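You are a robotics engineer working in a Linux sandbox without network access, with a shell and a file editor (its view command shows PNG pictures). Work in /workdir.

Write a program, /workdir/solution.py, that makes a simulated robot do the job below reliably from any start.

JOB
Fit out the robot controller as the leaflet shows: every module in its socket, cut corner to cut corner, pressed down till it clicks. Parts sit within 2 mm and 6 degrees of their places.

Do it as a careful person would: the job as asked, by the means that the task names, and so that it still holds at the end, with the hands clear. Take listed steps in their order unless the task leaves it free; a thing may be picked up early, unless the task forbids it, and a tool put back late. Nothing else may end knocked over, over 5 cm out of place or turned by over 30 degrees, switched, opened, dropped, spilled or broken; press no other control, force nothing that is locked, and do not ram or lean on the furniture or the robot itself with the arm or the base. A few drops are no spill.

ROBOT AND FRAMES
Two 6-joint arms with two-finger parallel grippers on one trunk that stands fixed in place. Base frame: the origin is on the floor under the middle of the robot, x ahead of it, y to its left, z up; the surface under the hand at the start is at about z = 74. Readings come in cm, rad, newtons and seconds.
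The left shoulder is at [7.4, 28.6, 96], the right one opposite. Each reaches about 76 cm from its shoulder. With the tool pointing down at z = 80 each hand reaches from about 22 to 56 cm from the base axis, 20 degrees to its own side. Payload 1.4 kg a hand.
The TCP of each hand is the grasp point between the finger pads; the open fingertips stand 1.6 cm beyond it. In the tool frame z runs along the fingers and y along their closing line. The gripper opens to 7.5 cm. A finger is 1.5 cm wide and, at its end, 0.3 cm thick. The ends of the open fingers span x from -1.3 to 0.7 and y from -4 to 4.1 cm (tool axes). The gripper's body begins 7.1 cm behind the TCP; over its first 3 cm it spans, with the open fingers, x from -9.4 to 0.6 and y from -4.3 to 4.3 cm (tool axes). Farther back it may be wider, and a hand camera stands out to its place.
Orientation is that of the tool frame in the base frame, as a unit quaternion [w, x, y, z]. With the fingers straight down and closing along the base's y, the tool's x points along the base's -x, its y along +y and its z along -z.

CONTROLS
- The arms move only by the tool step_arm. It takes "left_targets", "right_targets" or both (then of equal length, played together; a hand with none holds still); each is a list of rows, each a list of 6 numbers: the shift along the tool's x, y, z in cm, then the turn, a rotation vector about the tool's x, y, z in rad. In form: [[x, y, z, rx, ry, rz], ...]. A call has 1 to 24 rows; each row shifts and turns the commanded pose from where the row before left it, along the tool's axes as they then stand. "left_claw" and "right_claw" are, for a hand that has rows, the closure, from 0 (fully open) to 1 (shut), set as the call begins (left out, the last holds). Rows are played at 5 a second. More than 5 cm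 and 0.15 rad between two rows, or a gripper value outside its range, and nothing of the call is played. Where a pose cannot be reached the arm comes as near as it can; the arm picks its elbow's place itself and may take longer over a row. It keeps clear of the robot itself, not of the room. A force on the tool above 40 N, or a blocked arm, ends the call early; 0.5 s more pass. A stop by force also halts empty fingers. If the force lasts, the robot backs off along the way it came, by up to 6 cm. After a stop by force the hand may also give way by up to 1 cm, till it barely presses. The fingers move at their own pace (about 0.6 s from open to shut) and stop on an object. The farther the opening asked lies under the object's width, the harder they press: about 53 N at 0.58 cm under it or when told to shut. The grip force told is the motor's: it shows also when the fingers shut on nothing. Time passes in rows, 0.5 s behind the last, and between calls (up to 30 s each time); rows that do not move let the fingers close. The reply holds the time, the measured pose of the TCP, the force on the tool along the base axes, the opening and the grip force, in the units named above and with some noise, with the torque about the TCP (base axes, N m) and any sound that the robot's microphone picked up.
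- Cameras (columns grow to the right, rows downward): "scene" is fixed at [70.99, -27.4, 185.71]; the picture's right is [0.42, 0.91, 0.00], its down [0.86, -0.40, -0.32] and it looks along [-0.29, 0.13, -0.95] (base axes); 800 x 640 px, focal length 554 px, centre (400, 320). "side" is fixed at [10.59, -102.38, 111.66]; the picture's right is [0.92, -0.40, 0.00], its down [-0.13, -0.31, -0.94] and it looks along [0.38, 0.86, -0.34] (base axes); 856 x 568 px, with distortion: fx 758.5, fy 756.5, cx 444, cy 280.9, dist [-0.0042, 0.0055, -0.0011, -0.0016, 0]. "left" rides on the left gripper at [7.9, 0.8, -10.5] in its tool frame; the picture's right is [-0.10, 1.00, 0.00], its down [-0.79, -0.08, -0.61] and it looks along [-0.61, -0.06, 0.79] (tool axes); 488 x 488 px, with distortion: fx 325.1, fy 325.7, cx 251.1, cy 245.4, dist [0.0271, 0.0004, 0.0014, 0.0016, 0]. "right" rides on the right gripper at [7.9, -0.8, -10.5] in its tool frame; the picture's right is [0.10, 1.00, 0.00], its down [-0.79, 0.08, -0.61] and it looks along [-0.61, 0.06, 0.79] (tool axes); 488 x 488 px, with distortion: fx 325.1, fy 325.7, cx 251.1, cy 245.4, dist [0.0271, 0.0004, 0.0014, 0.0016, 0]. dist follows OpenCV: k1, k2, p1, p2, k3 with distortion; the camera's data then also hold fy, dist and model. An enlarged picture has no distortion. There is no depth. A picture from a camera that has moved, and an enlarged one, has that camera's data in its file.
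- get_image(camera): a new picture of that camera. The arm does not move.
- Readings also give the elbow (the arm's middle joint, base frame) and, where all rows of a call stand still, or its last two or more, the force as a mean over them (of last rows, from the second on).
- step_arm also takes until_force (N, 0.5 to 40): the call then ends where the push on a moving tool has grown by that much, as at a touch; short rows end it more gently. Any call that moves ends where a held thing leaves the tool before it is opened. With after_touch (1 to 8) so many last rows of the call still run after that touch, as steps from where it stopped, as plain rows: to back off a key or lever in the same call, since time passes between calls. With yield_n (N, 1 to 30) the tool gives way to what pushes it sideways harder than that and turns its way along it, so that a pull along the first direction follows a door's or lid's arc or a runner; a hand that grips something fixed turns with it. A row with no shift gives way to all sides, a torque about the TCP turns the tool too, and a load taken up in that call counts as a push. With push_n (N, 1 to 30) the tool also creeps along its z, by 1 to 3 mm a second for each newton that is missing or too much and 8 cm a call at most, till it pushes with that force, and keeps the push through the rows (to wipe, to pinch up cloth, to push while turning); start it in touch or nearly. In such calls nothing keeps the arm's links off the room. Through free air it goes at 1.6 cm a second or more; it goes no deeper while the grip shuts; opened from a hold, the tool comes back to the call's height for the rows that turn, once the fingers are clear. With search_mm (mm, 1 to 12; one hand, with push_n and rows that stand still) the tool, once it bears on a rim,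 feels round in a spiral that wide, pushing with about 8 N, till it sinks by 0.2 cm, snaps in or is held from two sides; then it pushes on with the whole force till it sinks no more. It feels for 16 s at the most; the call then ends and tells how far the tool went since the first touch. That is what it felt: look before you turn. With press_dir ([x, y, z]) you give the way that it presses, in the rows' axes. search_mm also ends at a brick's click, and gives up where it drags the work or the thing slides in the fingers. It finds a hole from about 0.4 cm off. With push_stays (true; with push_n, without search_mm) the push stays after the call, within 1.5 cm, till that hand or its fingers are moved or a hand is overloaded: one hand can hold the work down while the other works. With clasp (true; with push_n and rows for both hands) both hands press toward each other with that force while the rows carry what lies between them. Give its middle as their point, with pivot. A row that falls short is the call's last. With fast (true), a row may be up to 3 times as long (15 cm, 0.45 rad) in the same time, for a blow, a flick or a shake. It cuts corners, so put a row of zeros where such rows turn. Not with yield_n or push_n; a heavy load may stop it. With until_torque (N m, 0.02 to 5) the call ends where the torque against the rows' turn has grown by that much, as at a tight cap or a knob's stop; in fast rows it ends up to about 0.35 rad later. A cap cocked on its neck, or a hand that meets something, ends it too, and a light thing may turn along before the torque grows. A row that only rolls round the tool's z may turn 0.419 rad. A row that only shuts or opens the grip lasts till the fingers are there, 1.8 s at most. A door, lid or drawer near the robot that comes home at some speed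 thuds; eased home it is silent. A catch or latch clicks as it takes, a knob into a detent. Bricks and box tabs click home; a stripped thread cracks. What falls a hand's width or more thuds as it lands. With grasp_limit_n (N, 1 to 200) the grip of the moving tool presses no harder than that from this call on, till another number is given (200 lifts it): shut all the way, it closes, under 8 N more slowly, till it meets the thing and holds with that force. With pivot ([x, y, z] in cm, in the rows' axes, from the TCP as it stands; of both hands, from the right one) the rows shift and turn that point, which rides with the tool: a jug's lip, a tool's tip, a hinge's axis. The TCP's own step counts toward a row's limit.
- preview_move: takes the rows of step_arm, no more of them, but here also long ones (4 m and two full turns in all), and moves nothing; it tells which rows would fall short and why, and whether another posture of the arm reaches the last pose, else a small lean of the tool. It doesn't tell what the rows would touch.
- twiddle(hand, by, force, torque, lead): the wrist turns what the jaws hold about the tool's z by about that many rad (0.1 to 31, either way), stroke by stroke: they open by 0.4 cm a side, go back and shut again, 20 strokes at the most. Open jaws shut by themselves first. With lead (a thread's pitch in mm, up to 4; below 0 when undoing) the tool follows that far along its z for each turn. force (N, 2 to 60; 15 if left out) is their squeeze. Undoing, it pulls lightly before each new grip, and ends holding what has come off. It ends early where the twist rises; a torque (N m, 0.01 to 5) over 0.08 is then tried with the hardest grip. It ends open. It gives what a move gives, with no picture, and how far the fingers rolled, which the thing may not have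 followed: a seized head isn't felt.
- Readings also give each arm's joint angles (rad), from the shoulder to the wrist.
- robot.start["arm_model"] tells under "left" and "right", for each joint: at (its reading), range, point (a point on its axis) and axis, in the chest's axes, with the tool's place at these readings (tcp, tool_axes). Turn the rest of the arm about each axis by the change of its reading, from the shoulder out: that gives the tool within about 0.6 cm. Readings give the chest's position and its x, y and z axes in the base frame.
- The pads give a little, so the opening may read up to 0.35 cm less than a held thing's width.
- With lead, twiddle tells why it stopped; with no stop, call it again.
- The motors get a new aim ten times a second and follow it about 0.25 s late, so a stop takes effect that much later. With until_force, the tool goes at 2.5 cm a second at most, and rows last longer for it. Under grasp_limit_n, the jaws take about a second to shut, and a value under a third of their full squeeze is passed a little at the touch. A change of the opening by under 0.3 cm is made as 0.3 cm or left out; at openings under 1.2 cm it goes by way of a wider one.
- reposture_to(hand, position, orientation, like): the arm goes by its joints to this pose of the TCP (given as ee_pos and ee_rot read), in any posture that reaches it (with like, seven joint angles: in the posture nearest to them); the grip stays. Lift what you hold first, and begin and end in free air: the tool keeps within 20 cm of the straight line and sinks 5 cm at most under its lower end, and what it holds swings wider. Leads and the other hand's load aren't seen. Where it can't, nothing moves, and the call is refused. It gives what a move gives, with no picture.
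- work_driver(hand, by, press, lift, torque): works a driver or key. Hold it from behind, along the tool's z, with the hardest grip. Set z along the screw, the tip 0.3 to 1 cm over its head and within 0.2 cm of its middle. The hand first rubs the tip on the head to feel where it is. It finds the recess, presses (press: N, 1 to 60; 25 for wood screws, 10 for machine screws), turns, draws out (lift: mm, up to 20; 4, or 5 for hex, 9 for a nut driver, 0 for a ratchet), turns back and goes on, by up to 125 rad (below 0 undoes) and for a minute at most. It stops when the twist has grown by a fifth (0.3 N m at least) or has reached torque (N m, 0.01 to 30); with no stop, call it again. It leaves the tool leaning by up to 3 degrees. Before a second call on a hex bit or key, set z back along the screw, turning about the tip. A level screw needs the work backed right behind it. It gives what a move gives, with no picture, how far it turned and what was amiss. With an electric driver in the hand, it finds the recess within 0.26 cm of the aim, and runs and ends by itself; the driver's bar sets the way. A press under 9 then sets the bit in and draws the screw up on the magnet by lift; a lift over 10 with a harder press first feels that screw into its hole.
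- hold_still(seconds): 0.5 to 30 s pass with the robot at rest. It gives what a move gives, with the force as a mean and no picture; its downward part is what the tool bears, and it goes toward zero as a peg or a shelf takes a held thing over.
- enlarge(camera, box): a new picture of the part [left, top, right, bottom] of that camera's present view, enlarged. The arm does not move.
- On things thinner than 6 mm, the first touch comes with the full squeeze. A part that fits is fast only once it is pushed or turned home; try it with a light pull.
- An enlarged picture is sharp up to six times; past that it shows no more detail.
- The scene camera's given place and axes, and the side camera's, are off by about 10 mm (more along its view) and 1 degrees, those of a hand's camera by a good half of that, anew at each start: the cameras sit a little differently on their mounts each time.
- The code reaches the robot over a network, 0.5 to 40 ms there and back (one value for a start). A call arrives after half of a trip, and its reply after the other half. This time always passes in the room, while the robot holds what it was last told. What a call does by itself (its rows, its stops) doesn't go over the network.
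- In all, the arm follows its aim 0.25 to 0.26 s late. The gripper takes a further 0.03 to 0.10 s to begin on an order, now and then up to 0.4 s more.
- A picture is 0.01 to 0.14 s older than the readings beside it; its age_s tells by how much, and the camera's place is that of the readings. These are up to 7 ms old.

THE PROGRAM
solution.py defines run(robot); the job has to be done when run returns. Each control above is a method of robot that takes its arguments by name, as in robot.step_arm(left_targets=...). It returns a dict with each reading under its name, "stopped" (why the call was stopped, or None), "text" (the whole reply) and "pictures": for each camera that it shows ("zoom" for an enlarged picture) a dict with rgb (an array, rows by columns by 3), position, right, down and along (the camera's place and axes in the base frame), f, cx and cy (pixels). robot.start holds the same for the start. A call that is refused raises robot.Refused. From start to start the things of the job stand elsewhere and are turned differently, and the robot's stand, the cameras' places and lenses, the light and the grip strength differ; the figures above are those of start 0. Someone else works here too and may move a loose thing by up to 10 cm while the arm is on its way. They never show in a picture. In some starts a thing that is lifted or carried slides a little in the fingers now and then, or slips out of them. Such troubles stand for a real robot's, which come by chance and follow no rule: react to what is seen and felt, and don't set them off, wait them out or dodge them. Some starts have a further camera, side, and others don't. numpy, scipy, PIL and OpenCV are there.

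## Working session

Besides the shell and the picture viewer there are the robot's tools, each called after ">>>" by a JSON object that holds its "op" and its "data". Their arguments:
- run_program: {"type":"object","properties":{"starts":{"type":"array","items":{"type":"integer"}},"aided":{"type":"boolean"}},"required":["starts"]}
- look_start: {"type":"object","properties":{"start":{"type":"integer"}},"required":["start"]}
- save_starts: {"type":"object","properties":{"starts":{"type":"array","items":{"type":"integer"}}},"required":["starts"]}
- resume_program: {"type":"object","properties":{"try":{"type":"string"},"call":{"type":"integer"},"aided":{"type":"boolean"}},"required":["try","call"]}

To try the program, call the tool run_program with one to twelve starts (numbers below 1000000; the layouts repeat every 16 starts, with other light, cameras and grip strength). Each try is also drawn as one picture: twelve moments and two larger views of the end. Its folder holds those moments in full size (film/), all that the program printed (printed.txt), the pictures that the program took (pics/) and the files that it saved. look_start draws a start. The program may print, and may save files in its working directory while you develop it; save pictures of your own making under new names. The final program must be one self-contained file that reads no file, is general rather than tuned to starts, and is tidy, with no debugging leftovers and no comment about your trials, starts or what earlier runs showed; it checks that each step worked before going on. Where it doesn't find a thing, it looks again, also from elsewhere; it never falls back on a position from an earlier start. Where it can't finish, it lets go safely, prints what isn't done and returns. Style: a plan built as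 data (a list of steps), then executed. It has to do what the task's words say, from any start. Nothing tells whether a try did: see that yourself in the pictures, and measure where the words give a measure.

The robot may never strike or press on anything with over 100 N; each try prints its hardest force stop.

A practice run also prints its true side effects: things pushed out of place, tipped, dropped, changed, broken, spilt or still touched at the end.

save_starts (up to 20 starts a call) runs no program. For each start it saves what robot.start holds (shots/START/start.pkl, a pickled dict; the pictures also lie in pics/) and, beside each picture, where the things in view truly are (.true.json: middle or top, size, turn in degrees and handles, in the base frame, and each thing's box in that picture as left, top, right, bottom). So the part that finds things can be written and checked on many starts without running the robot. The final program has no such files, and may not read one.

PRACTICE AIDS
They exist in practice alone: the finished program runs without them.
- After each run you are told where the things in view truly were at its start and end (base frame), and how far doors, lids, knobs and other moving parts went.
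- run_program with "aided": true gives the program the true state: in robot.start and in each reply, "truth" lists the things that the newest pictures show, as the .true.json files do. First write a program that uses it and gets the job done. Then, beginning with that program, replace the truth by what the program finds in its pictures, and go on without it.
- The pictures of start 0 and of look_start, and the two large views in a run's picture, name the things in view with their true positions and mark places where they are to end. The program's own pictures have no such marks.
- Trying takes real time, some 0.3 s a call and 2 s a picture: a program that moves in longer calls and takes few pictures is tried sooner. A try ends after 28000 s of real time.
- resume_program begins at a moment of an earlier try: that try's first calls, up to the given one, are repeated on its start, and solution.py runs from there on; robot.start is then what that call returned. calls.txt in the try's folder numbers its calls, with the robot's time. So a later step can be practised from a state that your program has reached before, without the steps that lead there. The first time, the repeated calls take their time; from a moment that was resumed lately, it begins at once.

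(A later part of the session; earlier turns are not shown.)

```bash
cd /workdir; cat src/35_* src/40_* src/45_*
```

```text
# ---------------------------------------------------------------- the things of the job
# A module's axes: x through its thickness, y along its length, z up from its foot.
# Its cut corner is at (+x, -y), and so is that of each socket in the board's axes.

TABLE = 74.0
RIM_HEIGHT, SOCKET_DEPTH, BEVEL = 2.4, 1.2, 0.1


def outline(width, length, cut, grow=0.0):
    cut, x, y = cut + grow * (2 - math.sqrt(2)), width / 2 + grow, length / 2 + grow
    return np.array([(-x, -y, 0), (x - cut, -y, 0), (x, cut - y, 0), (x, y, 0), (-x, y, 0)])


class Kind:
    """A type of module: its shape and its looks."""

    def __init__(self, name, size, cut, colour, finned=False):
        self.name, self.size, self.cut, self.colour, self.finned = name, np.array(size, float), cut, colour, finned
        width, length, height = size
        self.weight = 0.0095 * width * length * height
        rings = [(-BEVEL, -height / 2), (0, BEVEL - height / 2), (0, height / 2 - BEVEL), (-BEVEL, height / 2)]
        self.shape = Solid(np.vstack([outline(width, length, cut, grow) + z * EZ for grow, z in rings]))
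        self.body = Solid(np.vstack([outline(width, length, cut) + z * EZ for z in (-height / 2, height / 2)]))
        self.skin = self.body.skin(0.7)
        lines = [(a, b, None, 1) for a, b, _, _ in self.shape.edges]
        faces = [(i, j) for _, _, i, j in self.shape.edges]
        self.all_marks = marks_along(lines, max(size) / 22)
        self.beside = np.array(faces)[self.all_marks.lines]
        upright = np.abs(self.shape.normals[:, 2])
        self.bevelled = ((upright > 0.1) & (upright < 0.9))[self.beside].any(1)

    def marks(self, eye, focal):
        marks = self.all_marks
        facing = np.einsum("nk,njk->nj", unit(eye - marks.points), self.shape.normals[self.beside])
        front, back = facing.max(1), facing.min(1)
        weights = np.where(back < 0, 1.0, np.where(self.bevelled, 0.2, 0.6))
        weights = weights * (front > 0) * ((back < 0) | (back > 0.08))
        marks = Marks(marks.points, marks.ways, marks.sides, weights, marks.lines)
        return marks[weights > 0]

    def rise(self, pose):
        """The height of the module's middle over what it rests on."""
        return -(self.shape.corners @ pose[2, :3]).min()


PSU = Kind("power supply", (4.0, 7.2, 6.4), 0.6, "plain")
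CPU = Kind("processor module", (2.0, 7.2, 6.4), 0.6, "plain")
LARGE_AMP = Kind("large amplifier", (2.6, 7.2, 7.0), 0.6, "plain", finned=True)
SMALL_AMP = Kind("small amplifier", (2.0, 6.0, 5.6), 0.6, "blue", finned=True)
RELAY = Kind("safety relay", (2.2, 3.6, 4.2), 0.6, "yellow")
FUSE = Kind("fuse carrier", (1.4, 2.8, 3.2), 0.49, "orange")
BATTERY = Kind("backup battery", (2.4, 2.4, 4.0), 0.6, "purple")
GREEN = Kind("green terminal block", (1.8, 2.7, 3.0), 0.5, "green")
RED = Kind("red terminal block", (1.8, 3.4, 3.0), 0.5, "red")
GREY = Kind("grey terminal block", (1.8, 4.2, 3.0), 0.5, "plain")
KINDS = (PSU, CPU, LARGE_AMP, SMALL_AMP, RELAY, FUSE, BATTERY, GREEN, RED, GREY)

# The board's axes: x along its rows, y toward its back wall, the origin at the height of the sockets' rims.
BACK_ROW, FRONT_ROW = 3.74, -5.06
SOCKETS = {
    "PSU": (PSU, -15.0, BACK_ROW), "CPU": (CPU, -9.8, BACK_ROW),
    "J1": (LARGE_AMP, -5.3, BACK_ROW), "J2": (LARGE_AMP, -0.6, BACK_ROW), "J3": (LARGE_AMP, 4.1, BACK_ROW),
    "J4": (SMALL_AMP, 8.5, BACK_ROW), "J5": (SMALL_AMP, 12.6, BACK_ROW), "J6": (SMALL_AMP, 16.7, BACK_ROW),
    "K1": (RELAY, -15.8, FRONT_ROW), "K2": (RELAY, -11.2, FRONT_ROW),
    "F1": (FUSE, -6.6, FRONT_ROW), "F2": (FUSE, -2.6, FRONT_ROW), "BAT": (BATTERY, 1.8, FRONT_ROW),
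    "X1": (GREEN, 6.6, FRONT_ROW), "X2": (RED, 11.3, FRONT_ROW), "X3": (GREY, 16.0, FRONT_ROW),
}


def seat_of(socket):
    """The pose of a module that is home in this socket, in the board's axes."""
    kind, x, y = SOCKETS[socket]
    return shift((x, y, kind.size[2] / 2 - SOCKET_DEPTH))


class BoardModel:
    """The edges of the sockets: both sides of the light rim, and the feet of the walls."""

    RINGS = ((0.35, 0, -1, 1.0), (0.15, 0, 1, 1.0), (0.33, -SOCKET_DEPTH, -1, 0.5), (0.04, -SOCKET_DEPTH, 1, 0.5))

    def __init__(self):
        lines, notes = [], []
        for kind, x, y in SOCKETS.values():
            for ring, (grow, z, lighter, weight) in enumerate(self.RINGS):
                corners = outline(*kind.size[:2], kind.cut, grow) + (x, y, z)
                for a, b in zip(corners, np.roll(corners, -1, 0)):
                    outward = unit(np.cross(b - a, EZ))
                    lines.append((a, b, outward * lighter, weight))
                    notes.append((ring, *outward, x, y, *kind.size[:2] / 2))
        self.all_marks = marks_along(lines, 0.6)
        self.notes = np.array(notes)[self.all_marks.lines]

    def marks(self, eye, focal):
        ring, outward, middle, half = self.notes[:, 0], self.notes[:, 1:4], self.notes[:, 4:6], self.notes[:, 6:]
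        sight = eye - self.all_marks.points
        facing = np.sum(unit(sight) * outward, 1)
        at_rim = self.all_marks.points + sight * SOCKET_DEPTH / np.maximum(sight[:, 2:], 0.1)
        beyond = (np.abs(at_rim[:, :2] - middle) - half).max(1)
        clear = ((ring < 2) | ((ring == 2) & (facing > 0.2) & (beyond < 1.4))
                 | ((ring == 3) & (facing < -0.2) & (beyond < -0.1)))
        scale = focal / np.linalg.norm(sight, axis=1) * np.sqrt(1 - facing ** 2)
        return self.all_marks[clear & (scale > 5)]


BOARD = BoardModel()
BOARD_SOLIDS = (box((-19.7, -9.4, -RIM_HEIGHT), (19.7, 9.4, -SOCKET_DEPTH)),
                box((-17.4, -7.5, -SOCKET_DEPTH), (18.1, 7.7, 0)), box((-19.7, 8.8, -RIM_HEIGHT), (19.7, 9.4, 1.1)))


class LeafletModel:
    """The leaflet's outline. Its axes: the origin in the middle of its foot, x to its back, z up."""

    def __init__(self):
        slope = np.array([14.7, 0, 26.0])
        self.corners = np.array([21 * EY, -21 * EY, slope - 21 * EY, slope + 21 * EY])
        self.solid = Solid(np.vstack([self.corners, self.corners * (0, 1.04, 0) + 19 * EX]))
        inward = (slope, EY, -slope, -EY)
        self.all_marks = marks_along([(a, b, unit(side), 1) for a, b, side in
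                                      zip(self.corners, np.roll(self.corners, -1, 0), inward)], 1.0)

    def marks(self, eye, focal):
        return self.all_marks


LEAFLET = LeafletModel()
ROBOT_SOLIDS = [box((-15, -44, TABLE), (19, 44, 86.5)), box((-9, -5, TABLE), (2, 5, 170))] + [
    box((0, y - 5, TABLE), (11, y + 5, 115)) for y in (-30, 30)]

# ---------------------------------------------------------------- finding things in pictures

# Hue (degrees) and least strength of each colour, with the table as the reference for the light.
HUES = {"green": (-140, 0.46), "yellow": (-78, 0.33), "orange": (-39, 0.24), "red": (-2, 0.5), "purple": (63, 0.3),
        "blue": (122, 0.14)}
TABLE_TINT = -0.24 - 0.17j
UPRIGHT, LYING, ON_EDGE = np.eye(3), rot(-90 * DEG * EY), rot(-90 * DEG * EX)
CUBE_TURNS = np.round(Rotation.create_group("O").as_matrix())


def table_colour(view):
    grid = np.stack(np.meshgrid(np.arange(24.0, 70), np.arange(-52.0, 52), [TABLE]), -1).reshape(-1, 3)
    colours = view.colours(view.project(grid[view.open_to(grid)])[:, None])[:, 0]
    red, green, blue = colours.T
    return np.median(colours[(green > 1.08 * red) & (green > blue) & (green < 1.7 * red)], 0)


def tints(view, table):
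    """Each pixel's departure from grey as a complex number, and its brightness against the table."""
    logs = np.log(view.image + 10) - np.log(table + 10).astype(np.float32)
    return (logs[..., 0] - logs[..., 1]) + 1j * (logs[..., 2] - logs[..., 1]) + TABLE_TINT, logs.mean(-1)


def likeness(view, table, colour):
    """How well each pixel fits a colour, from 0 to 1."""
    tint, light = tints(view, table)
    if colour == "table":
        found = (np.abs(tint - TABLE_TINT) < 0.12) & (np.abs(light) < 0.7)
    elif colour == "paper":
        found = (np.abs(tint + 0.05j) < 0.15) & (light > 0.15)
    elif colour == "plain":
        found = np.clip((0.18 - np.abs(tint)) / 0.06, 0, 1)
    else:
        hue, least = HUES[colour]
        astray = np.abs(np.angle(tint * np.exp(-1j * hue * DEG))) / DEG
        found = np.clip((24 - astray) / 8, 0, 1) * np.clip((np.abs(tint) - least) / 0.08 + 0.5, 0, 1)
    return found.astype(np.float32)


def slack_in(axes, pose, slack):
    """A covariance given along and about the axes of a frame, in the axes of pose."""
    carry = adjoint(inv(pose) @ axes)
    return carry @ np.diag(np.array(slack) ** 2) @ carry.T


def level_slack(pose, across, up, tilt, turn):
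    return slack_in(shift(pose[:3, 3]), pose, (across, across, up, tilt, tilt, turn))


def resting(kind, turn, place):
    """The pose of a module that rests on the table."""
    pose = frame(turn, (place[0], place[1], 0))
    return shift((TABLE + kind.rise(pose)) * EZ) @ pose


def settled(kind, pose):
    """The nearest pose in which the module rests flat on the table."""
    axis = np.argmax(np.abs(pose[2, :3]))
    up = pose[:3, axis] * np.sign(pose[2, axis])
    return resting(kind, turn_onto(up, EZ) @ pose[:3, :3], pose[:3, 3])


def rests_flat(kind, pose):
    return np.abs(pose[2, :3]).max() > math.cos(3.5 * DEG) and pose[2, 3] - kind.rise(pose) < TABLE + 0.7


def reach_over(kind, pose, points, way=EZ):
    """How far points have to go along a way to be past a module."""
    return (apply(pose, kind.body.corners) @ way).max() - (points @ way).min()


def top_at(kind, pose, spot):
    """The point of a module's top that lies over a spot."""
    normals, spot = kind.body.normals @ pose[:3, :3].T, np.array([spot[0], spot[1], 0])
    upward = normals[:, 2] > 0.01
    return spot + EZ * ((normals @ (pose[:3, 3] - spot) - kind.body.offsets)[upward] / normals[upward, 2]).min()


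def onto_table(view, kind, pose, over=0.0):
    """Move a module along the line of sight till it rests on the table, or so many cm over it."""
    return frame(pose[:3, :3], view.on_level(view.project(pose[:3, 3]), TABLE + kind.rise(pose) + over))


def silhouette(view, solid, pose):
    return cv2.convexHull(view.project(apply(pose, solid.corners)).astype(np.float32))[:, 0]


def blot(image, view, solid, pose, margin):
    """Clear what a body covers in an image of a view, and margin cm around it."""
    corners = apply(inv(view.pose) @ pose, solid.corners)
    if corners[:, 2].min() > 2:
        rim = np.int32(np.clip(silhouette(view, solid, pose), -5000, 5000))
        cv2.fillConvexPoly(image, rim, 0)
        cv2.polylines(image, [rim], True, 0, max(1, round(2 * margin * view.f / corners[:, 2].mean())))


def peak(fitting, pixels, size):
    """The middle of the fullest patch, in an image with so many pixels to the cm."""
    for width, least in ((0.8 * size, 0.5), (min(2.0, 0.8 * size), 0.4)):
        blurred = cv2.GaussianBlur(fitting, (0, 0), 0.35 * width * pixels)
        if blurred.max() > least:
            return np.array(cv2.minMaxLoc(blurred)[3], float)
    return None


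def looks(view, kind, pose, fitting):
    """A bonus where the colour ends at the module's outline and the fins lie toward its head."""
    rim = silhouette(view, kind.body, pose)
    scale = view.f / np.linalg.norm(pose[:3, 3] - view.pose[:3, 3])
    sides = np.roll(rim, -1, 0) - rim
    along = rim + sides * np.linspace(0.1, 0.9, 7)[:, None, None]
    outward = unit(sides[:, ::-1] * (1, -1)) * 0.35 * scale
    lengths = np.linalg.norm(sides, axis=1)
    inner, outer = (np.average(view.colours(along + way * outward, fitting)[..., 0].mean(0), weights=lengths)
                    for way in (-1, 1))
    bonus = 0.2 * (inner - outer - 0.7)
    side = apply(inv(pose), view.pose[:3, 3])[0]
    if kind.finned and abs(side) > kind.size[0] / 2 + 2:
        strip = np.stack(np.meshgrid(np.sign(side) / 2, np.linspace(-0.3, 0.3, 7), np.linspace(0.26, 0.42, 12)), -1)[:, 0]
        head, foot = (np.log(view.colours(view.project(apply(pose, (strip * kind.size * (1, 1, end)).reshape(-1, 3)))
                                          [:, None]).mean() + 10) for end in (1, -1))
        bonus += 0.4 * (np.clip(head - foot, -0.25, 0.25) - 0.25)
    return bonus


def recognise(view, table, kind, point, reach):
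    """Scores and poses, the best first, for a module that rests on the table within reach cm of point."""
    pixels = view.f / np.linalg.norm(point - view.pose[:3, 3])
    guesses = [onto_table(view, kind, frame(rot(yaw * DEG * EZ) @ face, point))
               for face in (LYING, UPRIGHT, ON_EDGE) for yaw in range(0, 180, 6)]
    rough = []
    for _, pose in slide_search(view, kind, guesses, reach * pixels)[:8]:
        rough += [other for other in alike(kind, pose) if all(apart(other, known)[1] > 14 for known in rough)]
    fitting, found = likeness(view, table, kind.colour), [(0.0, None)]
    for _, pose in slide_search(view, kind, [onto_table(view, kind, pose) for pose in rough], 0.8 * pixels)[:12]:
        pose = onto_table(view, kind, pose)
        fit = fit_edges([view], kind, pose, level_slack(pose, 1, 0.05, 0.003, 0.1), (8, 6, 4, 3, 2))
        usual = 0.05 * (pose[2, 0] > 0.9) + 0.025 * (pose[2, 2] > 0.9)
        if fit.count > 25:
            found.append((fit.support + looks(view, kind, fit.pose, fitting) + usual, settled(kind, fit.pose)))
    return sorted(found, key=lambda pair: -pair[0])


def tumbled_turns(step=11.25):
    """All the ways in which a box may be turned, so many degrees apart."""
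    turns = []
    for tilt in np.arange(0, 181, step) * DEG:
        for roll in np.linspace(0, 90, round(90 / step * math.sin(tilt)) + 1) * DEG:
            turns += [spin(2, yaw * DEG) @ spin(1, tilt) @ spin(2, roll) for yaw in np.arange(0, 360, step * 0.8)]
    return turns


def alike(kind, pose):
    """The poses in which a module takes up nearly the same room."""
    return [pose @ frame(turn) for turn in CUBE_TURNS if np.abs(np.abs(turn) @ kind.size - kind.size).max() < 0.9]


def distinct(found, count):
    """The best few of (score, pose) pairs that differ from each other."""
    kept = []
    for score, pose in sorted(found, key=lambda pair: -pair[0]):
        if len(kept) < count and all(max(np.divide(apart(pose, other), (1.5, 14))) > 1 for _, other in kept):
            kept.append((score, pose))
    return kept


def recognise_tumbled(view, table, kind, point, reach):
    """Scores and poses for a module that may lie at any slant, within reach cm of the line of sight to point."""
    far = np.linalg.norm(point - view.pose[:3, 3])
    places = slide_search(view, kind, frame(tumbled_turns(), point), reach * view.f / far)
    fitting, found = likeness(view, table, kind.colour), []
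    for _, pose in distinct(places[:400], 60):
        fit = fit_edges([view], kind, pose, slack_in(frame(view.pose[:3, :3], pose[:3, 3]), pose, [1, 1, 3] + [0.15] * 3),
                        (14, 10, 8, 6, 4, 3, 2))
        if fit.count > 25:
            found.append((fit.support + looks(view, kind, fit.pose, fitting), fit.pose))
    return distinct(found, 10)


def label_sign(view, kind, pose):
    """From 1 where a view shows print on the module's head or none on its foot, to -1 where it shows the contrary."""
    eye = apply(inv(pose), view.pose[:3, 3])
    end = np.sign(eye[2])
    face = np.stack(np.meshgrid(np.linspace(-0.28, 0.2, 9), np.linspace(-0.3, 0.36, 25), [end / 2]), -1)[:, :, 0] * kind.size
    points = apply(pose, face.reshape(-1, 3))
    if end * unit(eye - face[12, 4])[2] < 0.25 or view.open_to(points).mean() < 0.9:
        return 0.0
    shades = np.log(view.colours(view.project(points)[:, None]).mean(-1) + 14).reshape(25, 9)
    return end * np.clip((np.abs(np.diff(shades, 2, 0)).mean() - 0.09) / 0.05, -1, 1)


def judge(views, kind, pose):
    """How well close views bear a pose out, each with some play for its camera; and their mean fit."""
    fits = [fit_edges([view], kind, pose, [0.4] * 3 + [0.02] * 3, (16, 12, 8, 6, 4, 3, 2)) for view in views]
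    merit = sum((fit.support - 0.35) * fit.count / 150 + 0.15 * label_sign(view, kind, fit.pose)
                for view, fit in zip(views, fits))
    counts, supports = np.array([(fit.count + 1, fit.support + 1e-3) for fit in fits]).T
    mean = np.average([six_of(inv(pose) @ fit.pose) for fit in fits], 0, counts * supports ** 2)
    return merit, Fit(pose @ motion(mean), np.average(supports, 0, counts))


def shows_way_round(view, kind, pose):
    """Whether a view tells a module's pose from those in which it would look much the same."""
    others = [shift((kind.rise(other) - kind.rise(pose)) * EZ) @ other for other in alike(kind, pose) if apart(other, pose)[1] > 1]
    return judge([view], kind, pose)[0] > max(judge([view], kind, other)[0] for other in others) + 0.03


def identify(views, kind, guesses):
    """The fit of a module that close views from several sides bear out best."""
    places = []
    for view in views:
        pixels = view.f / np.linalg.norm(guesses[0][:3, 3] - view.pose[:3, 3])
        places += distinct(slide_search(view, kind, guesses, 1.5 * pixels), 5)
    joined = [fit_edges(views, kind, pose, [1.5] * 3 + [0.15] * 3, (20, 14, 10, 7, 5)).pose for _, pose in places]
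    rough = distinct([(merit, fit.pose) for merit, fit in (judge(views, kind, pose) for pose in joined)], 3)
    verdicts = [judge(views, kind, judge(views, kind, other)[1].pose) for _, pose in rough for other in alike(kind, pose)]
    return max(verdicts, key=lambda verdict: verdict[0], default=(0, Fit(guesses[0])))[1]


def board_guesses(view, table):
    """Poses where something of the board's size covers the table, the likeliest first."""
    bare = cv2.blur(likeness(view, table, "table"), (5, 5))
    inner = np.array([(x, y, -1) for x in np.linspace(-18.5, 18.5, 13) for y in (-8, -4, 0, 4, 8)])
    outer = np.array([(x, y, -2) for x in np.linspace(-18, 18, 9) for y in (-11, 12)]
                     + [(x, y, -2) for x in (-21.5, 21.5) for y in np.linspace(-8, 8, 9)])
    spots = np.stack(np.meshgrid(np.arange(34.0, 66), np.arange(-30.0, 31), [TABLE + RIM_HEIGHT]), -1).reshape(-1, 1, 3)
    found = []
    for yaw in np.arange(-135, -44, 3):
        turn = rot(yaw * DEG * EZ)
        around, on = (view.colours(view.project(spots + points @ turn.T), bare).mean((1, 2)) for points in (outer, inner))
        found.append(((around - on).max(), frame(turn, spots[(around - on).argmax(), 0])))
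    guesses = []
    for _, pose in sorted(found, key=lambda pair: -pair[0]):
        if all(apart(pose, other)[1] > 8 for other in guesses):
            guesses.append(pose)
    return guesses[:3]


def find_board(views, guesses, reach, slack):
    """The best fit of the board near any of several poses."""
    places = slide_search(views[0], BOARD, guesses, reach, keep=2)[:6]
    fits = [fit_edges(views, BOARD, pose, slack, (8, 8, 6, 4, 3, 2, 2)) for _, pose in places]
    return max(fits, key=lambda fit: fit.support, default=Fit(guesses[0]))


def find_leaflet(view, table, board):
    paper = cv2.blur(likeness(view, table, "paper"), (5, 5))
    marks = LEAFLET.all_marks[::3]
    spots = np.stack(np.meshgrid(board[0, 3] + np.arange(8.0, 40), board[1, 3] + np.arange(-36.0, 37), [TABLE]), -1)
    spots, best = spots.reshape(-1, 1, 3), (0.0, None)
    for yaw in np.arange(-45, 46, 3):
        turn = rot(yaw * DEG * EZ)
        inner, outer = (view.project(spots + (marks.points + way * marks.sides) @ turn.T) for way in (0.9, -0.9))
        score = ((view.colours(inner, paper) - view.colours(outer, paper))[..., 0] * view.inside(inner)).mean(1)
        if score.max() > best[0]:
            best = (score.max(), frame(turn, spots[score.argmax(), 0]))
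    if best[0] < 0.2:
        return None
    return fit_edges([view], LEAFLET, best[1], (1, 1, 0.01, 0.001, 0.001, 0.05), (8, 6, 4, 3)).pose


def find_table(view, table):
    """The table's edges, as lines (outward normal, offset) in the base frame."""
    mask = cv2.morphologyEx(likeness(view, table, "table").astype(np.uint8), cv2.MORPH_OPEN, np.ones((5, 5)))
    _, labels, stats, _ = cv2.connectedComponentsWithStats(mask)
    large = 1 + np.flatnonzero(stats[1:, cv2.CC_STAT_AREA] > 0.1 * stats[1:, cv2.CC_STAT_AREA].max())
    rim = cv2.convexHull(cv2.findNonZero(np.isin(labels, large).astype(np.uint8)))[:, 0]
    return ConvexHull(view.on_level(rim, TABLE)[:, :2]).equations


def find_fingers(views, opening):
    """Where the fingers are in the tool's axes as they are read; the views are posed in those axes."""
    model, fits = FingerModel(opening), []
    for view in views:
        sight = unit(np.array([FRONT, 0, TIP]) - view.pose[:3, 3])
        places = slide_search(view, model, [shift(sight * depth) for depth in np.arange(-2.4, 2.5, 0.2)], 55)
        fits.append(fit_edges(views, model, places[0][1], (1, 1, 1, 0.006, 0.006, 0.006), (8, 6, 4, 3, 2, 2), np.eye(4)))
    return max(fits, key=lambda fit: fit.support)

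# ---------------------------------------------------------------- free space


class Relief:
    """The height of everything that stands on the table, in layers grown by several margins."""

    CELL, LOW, SHAPE = 0.2, np.array([-20.0, -90.0]), (600, 900)
    FINE, COARSE, WIDE, LINKS = range(4)
    MARGINS = ((0.25, 0.1), (1.1, 0.45), (2.6, 1.8), (5.5, 5.0))

    def __init__(self, things=(), under=None):
        self.layers = (np.stack([np.full(self.SHAPE, TABLE + up, np.float32) for _, up in self.MARGINS])
                       if under is None else under.layers.copy())
        for solid, pose in things:
            self.add(solid, pose)

    def add(self, solid, pose):
        normals = solid.normals @ pose[:3, :3].T
        corners = apply(pose, solid.corners)
        for layer, (out, up) in zip(self.layers, self.MARGINS):
            low, high = self.cells(corners.min(0) - out), self.cells(corners.max(0) + out) + 1
            x, y = (self.LOW[k] + np.arange(low[k], high[k]) * self.CELL for k in (0, 1))
            top, foot = np.full((len(x), len(y)), corners[:, 2].max() + up), -np.inf
            for (nx, ny, nz), offset in zip(normals, solid.offsets - normals @ pose[:3, 3]):
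                room = out * math.hypot(nx, ny) + up * abs(nz) - offset - nx * x[:, None] - ny * y
                if nz > 1e-4:
                    top = np.minimum(top, room / nz)
                else:
                    foot = np.maximum(foot, room / min(nz, -1e-4))
            window = layer[low[0]:high[0], low[1]:high[1]]
            np.maximum(window, np.where(top >= foot, top, 0), out=window, casting="unsafe")

    def cells(self, points):
        return np.clip(np.rint((points[..., :2] - self.LOW) / self.CELL).astype(int), 0, np.array(self.SHAPE) - 1)

    def room(self, layer, points):
        """The least height of a set of points (last axis but one) over a layer."""
        cells = self.cells(points)
        return (points[..., 2] - self.layers[layer][cells[..., 0], cells[..., 1]]).min(-1)

    def rooms(self, layer, points, spots):
        """The same for several sets of points, each shifted to each of several spots."""
        strides = (self.SHAPE[1], 1)
        cells = (np.rint(points[..., :2] / self.CELL).astype(int) @ strides)[..., None] + self.cells(spots) @ strides
        return (points[..., 2:].astype(np.float32) - self.layers[layer].take(cells, mode="clip")).min(-2)

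    def hand_room(self, tools, opening):
        return np.minimum(self.room(self.FINE, apply(tools, finger_points(opening))),
                          self.room(self.COARSE, apply(tools, body_points(opening))))

    def arm_room(self, hand, joints):
        links = link_frames(hand, joints)
        centres = [links[3] @ (6.5, 0, -7.4, 1), links[4] @ (0, 0, 0, 1), links[5] @ (0, 0, -5, 1)]
        return self.room(self.LINKS, np.stack(centres, -2)[..., :3])


def find_way(kinematics, relief, start, goal, points):
    """Joint readings from start to goal, and for each whether it is in the open: straight up, across, straight down.

    points outline the hand and its load in the tool's axes.
    """
    def readings(poses):
        return kinematics.allowed(kinematics.joints(poses, STRAIGHTEST))

    def rising(pose, extra):
        lift = max(0.0, 0.3 - relief.room(Relief.WIDE, apply(pose, points))) + extra
        return readings(shift(np.linspace(0, min(lift, 30), int(lift) + 2)[:, None] * EZ) @ pose)

    part = np.linspace(0, 1, 60)[1:-1, None]
    for extra, pull in ((0, 0), (2, 0), (4, 0), (7, 0), (4, 7), (11, 0), (9, 8), (7, 15), (15, 10), (15, 20)):
        up, down = rising(start, extra), rising(goal, extra)[::-1]
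        across = up[-1] * (1 - part) + down[0] * part
        if pull:
            poses = kinematics.tool(across)
            inward = unit((SHOULDER[kinematics.hand] - poses[:, :3, 3]) * (1, 1, 0))
            across = readings(shift(inward * pull * np.sin(part * math.pi)) @ poses)
        way = np.vstack([up, across, down])
        if (relief.room(Relief.WIDE, apply(kinematics.tool(across), points)).min() > -0.3
                and relief.arm_room(kinematics.hand, across).min() > -1 and np.abs(np.diff(way, axis=0)).max() < 0.3):
            return way, np.repeat([False, True, False], [len(up), len(across), len(down)])
    return None
```

```bash
cd /workdir; cat src/50_*
```

```text
# ---------------------------------------------------------------- choosing grasps and places

PAD = np.array([(x, 0, z) for z in np.arange(-1.9, TIP, 0.2) for x in np.arange(-2.9, FRONT, 0.2)
                if x > np.interp(-z, -FINGER[:, 0], FINGER[:, 1])])
TIP_CORNERS = np.array([(FRONT, 0, TIP), (-0.4, 0, TIP)])
APPROACHES = [quarter + angle for quarter in (0, 90, 180, 270) for angle in (0, 10, 20, 30, 35, 40, 45, 50, 55, 60, 70, 80)]
TABLE_GAP, SOCKET_GAP = 1.2, 0.7
MOVE_COST = 4.0


class Grasps:
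    """Ways to hold a module, as poses of the tool in the module's axes."""

    def __init__(self, kind, poses):
        poses = np.array(poses)
        widths = np.round(np.abs(poses[:, :3, 1])) @ kind.size
        pads = apply(poses, PAD)
        sides = poses[:, None, :3, 1] * (widths[:, None, None] / 2 - 0.03)
        touch = np.minimum(kind.body.gap(pads + sides) < 0, kind.body.gap(pads - sides) < 0)
        areas = touch.sum(1) * 0.04 + 1e-6
        self.kind, self.poses, self.widths = kind, poses, widths
        self.middles = np.sum(pads * touch[..., None], 1) * 0.04 / areas[:, None]
        self.costs = np.where(areas > 0.3, 0.8 / areas, 9) + np.linalg.norm(self.middles, axis=1) * kind.size.prod() / 400
        self.costs += np.clip(2 * (widths + 1.0 - WIDEST), 0, None)
        self.points = {gap: [np.array([apply(pose, outline(min(width + gap, WIDEST))) for pose, width in zip(poses, widths)])
                             for outline in (finger_points, body_points)] for gap in (TABLE_GAP, SOCKET_GAP)}

    def holding(self, hands, relief, pose, spots=None, gap=TABLE_GAP, least=0.0):
        """What it costs each hand to hold the module so, at pose, shifted to each spot: [hand, grasp, spot]."""
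        if spots is None:
            spots = np.round(pose[None, :3, 3] * (1, 1, 0))
            pose = shift(-spots[0]) @ pose
        costs = np.full((len(hands), len(self.poses), len(spots)), np.inf, np.float32)
        tools = pose @ self.poses
        fingers, body = (apply(pose, points) for points in self.points[gap])
        which = np.flatnonzero((np.abs(tools[:, 2, 1]) < 0.6) & (tools[:, 2, 2] < -0.3) & (body[..., 2].min(1) > TABLE + 0.4))
        room = relief.rooms(Relief.COARSE, body[which], spots)
        grasp, spot = np.nonzero((room > least) & (relief.rooms(Relief.FINE, fingers[which], spots) > 0))
        crowding = 0.6 * np.clip(1 - room[grasp, spot] / 1.5, 0, 1) + 4 * np.abs(tools[which[grasp], 2, 1])
        tools = tools[which[grasp]]
        tools[:, :3, 3] += spots[spot]
        for index, hand in enumerate(hands):
            near = np.flatnonzero(np.linalg.norm(tools[:, :2, 3] - SHOULDER[hand.name][:2], axis=1) < 75)
            joints = hand.kinematics.joints(tools[near], rough=True)
            cost = hand.kinematics.strain(joints, least * 5 * DEG) + hand.dislike(tools[near])
            near, joints, cost = (each[np.isfinite(cost)] for each in (near, joints, cost))
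            above = hand.kinematics.joints(shift(3 * EZ) @ tools[near], rough=True)
            clear = np.isfinite(hand.kinematics.strain(above, -2 * DEG)) & (relief.arm_room(hand.name, joints) > 0)
            costs[index, which[grasp[near]], spot[near]] = np.where(clear, cost + crowding[near], np.inf)
        return costs

    def seating(self, hands, relief, seat):
        """What it costs each hand to press the module home, held so: [hand, grasp]."""
        tilts = np.arccos(np.clip(-self.poses[:, 2, 2], -1, 1))
        costs = self.holding(hands, relief, seat, gap=SOCKET_GAP)[..., 0] + (tilts / (30 * DEG)) ** 2
        return np.where(tilts < 46 * DEG, costs + np.linalg.norm(self.middles[:, :2], axis=1), np.inf)


@functools.cache
def grasps_of(kind):
    half, poses = kind.size / 2, []
    for axis, sign, angle, variant in itertools.product(range(3), (1, -1), APPROACHES, (0, 1)):
        across, along = [each for each in np.eye(3) if not each[axis]]
        way = math.cos(angle * DEG) * across + math.sin(angle * DEG) * along
        turn = np.column_stack([np.cross(sign * np.eye(3)[axis], way), sign * np.eye(3)[axis], way])
        if axis == 0:
            spot, beyond = (half[2] - (1.4, 0.9)[variant]) * EZ, (1.5, 1.0)[variant]
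        else:
            spot, beyond = -variant * np.sign(round(way @ along, 6)) * min(2.0, half @ along - 0.9) * along, 1.5
        low, high = 0.2 - half + (SOCKET_DEPTH + 0.1) * EZ * (axis == 0), half - 0.2
        pose = frame(turn, spot + (beyond - TIP) * way - 0.1 * turn[:, 0])
        corners, steep = apply(pose, TIP_CORNERS), np.abs(way) > 0.3
        over = ((corners - np.where(way > 0, high, low))[:, steep] / way[steep]).max()
        entry = ((spot + np.sign(way) * half)[steep] / way[steep]).min()
        poses.append(shift(-max(0.0, over, entry + beyond - 3.3) * way) @ pose)
    return Grasps(kind, poses)


class Routes:
    """The cheapest ways to bring a module to its seat, setting it down on the way as often as it takes."""

    def __init__(self, grasps, hands, relief, direct, board, spots, present):
        self.grasps, self.hands, self.spots, self.direct = grasps, hands, spots, direct
        faces = [UPRIGHT, LYING, ON_EDGE]
        faces += [present] * all(face[2] @ present[2] < 0.9 for face in faces)
        self.turns = [resting(grasps.kind, rot(yaw * DEG * EZ) @ face, (0, 0)) for face in faces for yaw in range(0, 360, 30)]
        self.holds = np.full(self.direct.shape + (len(self.turns), len(spots)), np.inf, np.float32)
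        for index, turn in enumerate(self.turns):
            free = np.flatnonzero(relief.rooms(Relief.WIDE, apply(turn, grasps.kind.skin) * (1, 1, 0) + TABLE * EZ, spots) > -2)
            self.holds[:, :, index, free] = grasps.holding(hands, relief, turn, spots[free], least=0.25)
        self.extra = 0.02 * np.linalg.norm(spots[:, :2] - board[:2, 3], axis=1) + 0.4 * np.array(
            [abs(turn[2, 1]) for turn in self.turns])[:, None]
        self.onward = self.direct
        for _ in range(4):
            self.values = (self.holds + self.taking()[..., None, None].astype(np.float32)).min((0, 1))
            self.onward = np.minimum(self.direct, self.setting_down().min((2, 3)))

    def taking(self):
        """What it costs from here on, once a hand takes the module by a grasp."""
        return self.onward + self.grasps.costs + MOVE_COST

    def setting_down(self, dead_end=np.inf):
        """What it costs from here on, once the module is set down: [hand, grasp, turn, spot]."""
        return self.holds + (np.minimum(self.values, dead_end) + self.extra).astype(np.float32)

    def place(self, costs):
        turn, spot = np.unravel_index(costs.argmin(), costs.shape)
        return shift(self.spots[spot]) @ self.turns[turn]


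@dataclass
class Carry:
    """Take a part by a grasp and bring it to a pose on the table, or into a socket."""
    part: object
    hand: object
    grasp: np.ndarray
    place: np.ndarray = None
    socket: str = ""


@dataclass
class Drag:
    """Pull a part over the table with the shut fingertips on its top."""
    part: object
    hand: object
    touch: np.ndarray
    vector: np.ndarray


@dataclass
class Tamp:
    """Press a part that stands in its socket home with the shut fingertips."""
    part: object
    hand: object
    touch: np.ndarray


def touches(hand, point):
    """Poses of the tool in which the tip of the shut fingers is at a point, each with a cost for its slant."""
    out = point - SHOULDER[hand.name]
    for swing, tilt, roll in itertools.product((0, -30, 30, -60, 60), (0, 15, 30, 42, 52, 60), (0, 90, -90)):
        touch = tool_pose(None, math.atan2(out[1], out[0]) / DEG + swing, tilt, 0, roll)
        tip = apply(touch, TIP_CORNERS)
        yield shift(point - tip[tip[:, 2] < tip[:, 2].min() + 0.05].mean(0)) @ touch, tilt / 60


def plan_drag(part, routes, relief, on_table):
    """The drag after which the part is easiest to take, or at least nearer; None if there is none."""
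    kind, hands, middle = part.kind, routes.hands, part.pose[:3, 3]
    vectors = np.array([far * np.array([math.cos(a), math.sin(a), 0]) for far in (4, 7, 11, 16, 22)
                        for a in np.arange(24) * 15 * DEG])
    skin = apply(part.pose, kind.skin)
    core = skin - 0.45 * unit((skin - middle) * (1, 1, 0))
    core = core[relief.room(Relief.FINE, core[:, None]) > -0.5]
    sweep = np.linspace(0, 1, 16)[1:, None, None, None] * vectors[:, None]
    vectors = vectors[(relief.room(Relief.FINE, core + sweep).min(0) > -0.5) & on_table(middle + vectors)]
    if not len(vectors):
        return None
    ends, here = middle * (1, 1, 0) + vectors, shift(-middle * (1, 1, 0)) @ settled(kind, part.pose)
    ease = [(routes.grasps.holding(hands, relief, frame(rot(yaw * DEG * EZ)) @ here, ends, least=0.25)
             + routes.taking()[..., None]).min((0, 1)) for yaw in (-20, 0, 20)]
    reach = np.min([np.linalg.norm(ends[:, :2] - SHOULDER[name][:2], axis=1) for name in HANDS], 0)
    costs = np.minimum(ease, 30 + 0.3 * np.abs(reach - 42)).mean(0) + 0.12 * np.linalg.norm(vectors, axis=1)
    best, spread = (np.inf, None), kind.size[np.abs(here[2, :3]) < 0.7].min() / 2 - 0.7
    for hand, short in itertools.product(hands, (0, max(spread, 0))):
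        out = unit((middle - SHOULDER[hand.name]) * (1, 1, 0))
        for touch, slant in touches(hand, top_at(kind, part.pose, middle - short * out)):
            tools = shift(np.linspace(0, 1, 7)[:, None, None] * vectors) @ touch
            effort = hand.kinematics.strain(hand.kinematics.joints(tools, rough=True), -2 * DEG).max(0) + hand.dislike(touch)
            if np.isfinite(effort).any():
                total = np.where(relief.hand_room(tools, 0).min(0) > 0.3, costs + effort + 0.6 * short + slant, np.inf)
                if total.min() < best[0]:
                    best = (total.min(), Drag(part, hand, inv(part.pose) @ touch, vectors[total.argmin()]))
    return best[1]


class Planner:
    """Says what to do next to get a part into a socket."""

    def __init__(self, cell):
        self.cell, self.hands, self.can_wait = cell, list(cell.hands.values()), []

    def spots(self, clear_of=()):
        board = self.cell.board
        spots = np.stack(np.meshgrid(np.arange(23.0, board[0, 3] + 8, 3), np.arange(-57.0, 58, 3), [0]), -1).reshape(-1, 3)
        spots = spots[self.cell.on_table(spots, 7)]
        for part in clear_of:
            spots = spots[np.linalg.norm(spots[:, :2] - part.pose[:2, 3], axis=1) > 19]
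        return spots

    def next_socket(self, kind):
        return next(name for name in self.cell.empty() if SOCKETS[name][0] is kind)

    def filled(self, *without):
        """The relief as it will be with the board full."""
        return Relief([(SOCKETS[name][0].body, self.cell.seat(name)) for name in self.cell.empty()],
                      self.cell.relief(*without))

    def routes(self, part, clear_of=(), grasps=None, later=False):
        grasps, relief = grasps or grasps_of(part.kind), self.cell.relief(part)
        direct = grasps.seating(self.hands, relief, self.cell.seat(self.next_socket(part.kind)))
        return Routes(grasps, self.hands, self.filled(part) if later else relief, direct, self.cell.board,
                      self.spots(clear_of), settled(part.kind, part.pose)[:3, :3])

    def starts(self, part, relief):
        """The cost of each grasp where the part now is."""
        return grasps_of(part.kind).holding(self.hands, relief, part.pose)[..., 0]

    def filling(self, socket):
        """The next action for a socket; None once it is filled."""
        for part in self.cell.parts:
            if part.socket == socket:
                return None if part.home or part.tamps > 3 else self.tamping(part)
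        kind, seat = SOCKETS[socket][0], self.cell.seat(socket)
        grasps, options = grasps_of(kind), []
        for part in self.cell.loose():
            if part.kind is kind:
                relief = self.cell.relief(part)
                starts = self.starts(part, relief)
                options.append((part, starts, starts + grasps.costs + grasps.seating(self.hands, relief, seat)))
        if not options:
            raise Trouble(f"no {kind.name} is found")
        part, starts, direct = min(options, key=lambda option: (option[2].min(), option[1].min()))
        if direct.min() > 8:
            routes = self.routes(part)
            totals = starts + routes.taking() - MOVE_COST
            if not np.isfinite(totals.min()):
                if action := self.freeing(part, routes):
                    return action
                raise Trouble(f"the {kind.name} is out of reach")
            if totals.min() < direct.min() - 0.5:
                hand, grasp = np.unravel_index(totals.argmin(), totals.shape)
                return Carry(part, self.hands[hand], grasps.poses[grasp], routes.place(routes.setting_down()[hand, grasp]))
        hand, grasp = np.unravel_index(direct.argmin(), direct.shape)
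        return Carry(part, self.hands[hand], grasps.poses[grasp], socket=socket)

    def tamping(self, part):
        relief, options = self.cell.relief(part), []
        for hand in self.hands:
            for touch, slant in touches(hand, apply(part.pose, part.kind.size[2] / 2 * EZ)):
                if relief.hand_room(touch, 0) > 0.3:
                    effort = hand.kinematics.strain(hand.kinematics.joints(touch)) + hand.dislike(touch)
                    options.append((effort + 3 * slant, hand, inv(part.pose) @ touch))
        cost, hand, touch = min(options, key=lambda option: option[0], default=(np.inf, None, None))
        if not np.isfinite(cost):
            raise Trouble(f"no finger reaches the top of the {part.kind.name}")
        return Tamp(part, hand, touch)

    def tidying(self):
        """An action for a part that lies on or against something, or that the filled board would put out of reach."""
        def place_on_board(part):
            return apply(inv(self.cell.board), part.pose[:3, 3])

        for part in sorted(self.cell.loose(), key=lambda part: -abs(place_on_board(part)[0])):
            (x, y, _), flat = place_on_board(part), rests_flat(part.kind, part.pose)
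            if part in self.can_wait or (flat and (y < 0 or abs(x) > 30)):
                continue
            routes = self.routes(part, later=True)
            if flat and (self.starts(part, self.filled(part)) + routes.taking()).min() < 3 * MOVE_COST + 8:
                self.can_wait.append(part)
            elif action := self.aside(part, routes) or self.freeing(part, routes):
                return action
        return None

    def aside(self, part, routes):
        """Take a part to where it is best placed for its own turn; None if it cannot be taken."""
        places = routes.setting_down(40)
        totals = self.starts(part, self.cell.relief(part)) + routes.grasps.costs + places.min((2, 3))
        if not np.isfinite(totals.min()):
            return None
        hand, grasp = np.unravel_index(totals.argmin(), totals.shape)
        return Carry(part, self.hands[hand], routes.grasps.poses[grasp], routes.place(places[hand, grasp]))

    def unloading(self, hand):
        """Where to set down what a hand holds."""
        kind, held = hand.load
        routes = self.routes(Part(kind, hand.tool @ held), grasps=Grasps(kind, [*grasps_of(kind).poses, inv(held)]))
        places = routes.setting_down(40)[self.hands.index(hand), -1]
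        if not np.isfinite(places.min()):
            raise Trouble(f"there is no place for the {kind.name}")
        return routes.place(places)

    def freeing(self, part, routes):
        """No grasp leads on from where the part is: clear a neighbour away or drag the part, if either can be done."""
        drag = plan_drag(part, routes, self.cell.relief(part), self.cell.on_table)
        others = sorted((other for other in self.cell.loose() if other is not part and apart(other.pose, part.pose)[0] < 18),
                        key=lambda other: apart(other.pose, part.pose)[0])
        helpful = [other for other in others
                   if np.isfinite((self.starts(part, self.cell.relief(part, other)) + routes.taking()).min())]
        for other in helpful + ([] if drag else others):
            action = self.aside(other, self.routes(other, [part], later=True))
            if action:
                return action
        for other in others:
            drag = drag or plan_drag(other, self.routes(other, [part]), self.cell.relief(other), self.cell.on_table)
        return drag
```

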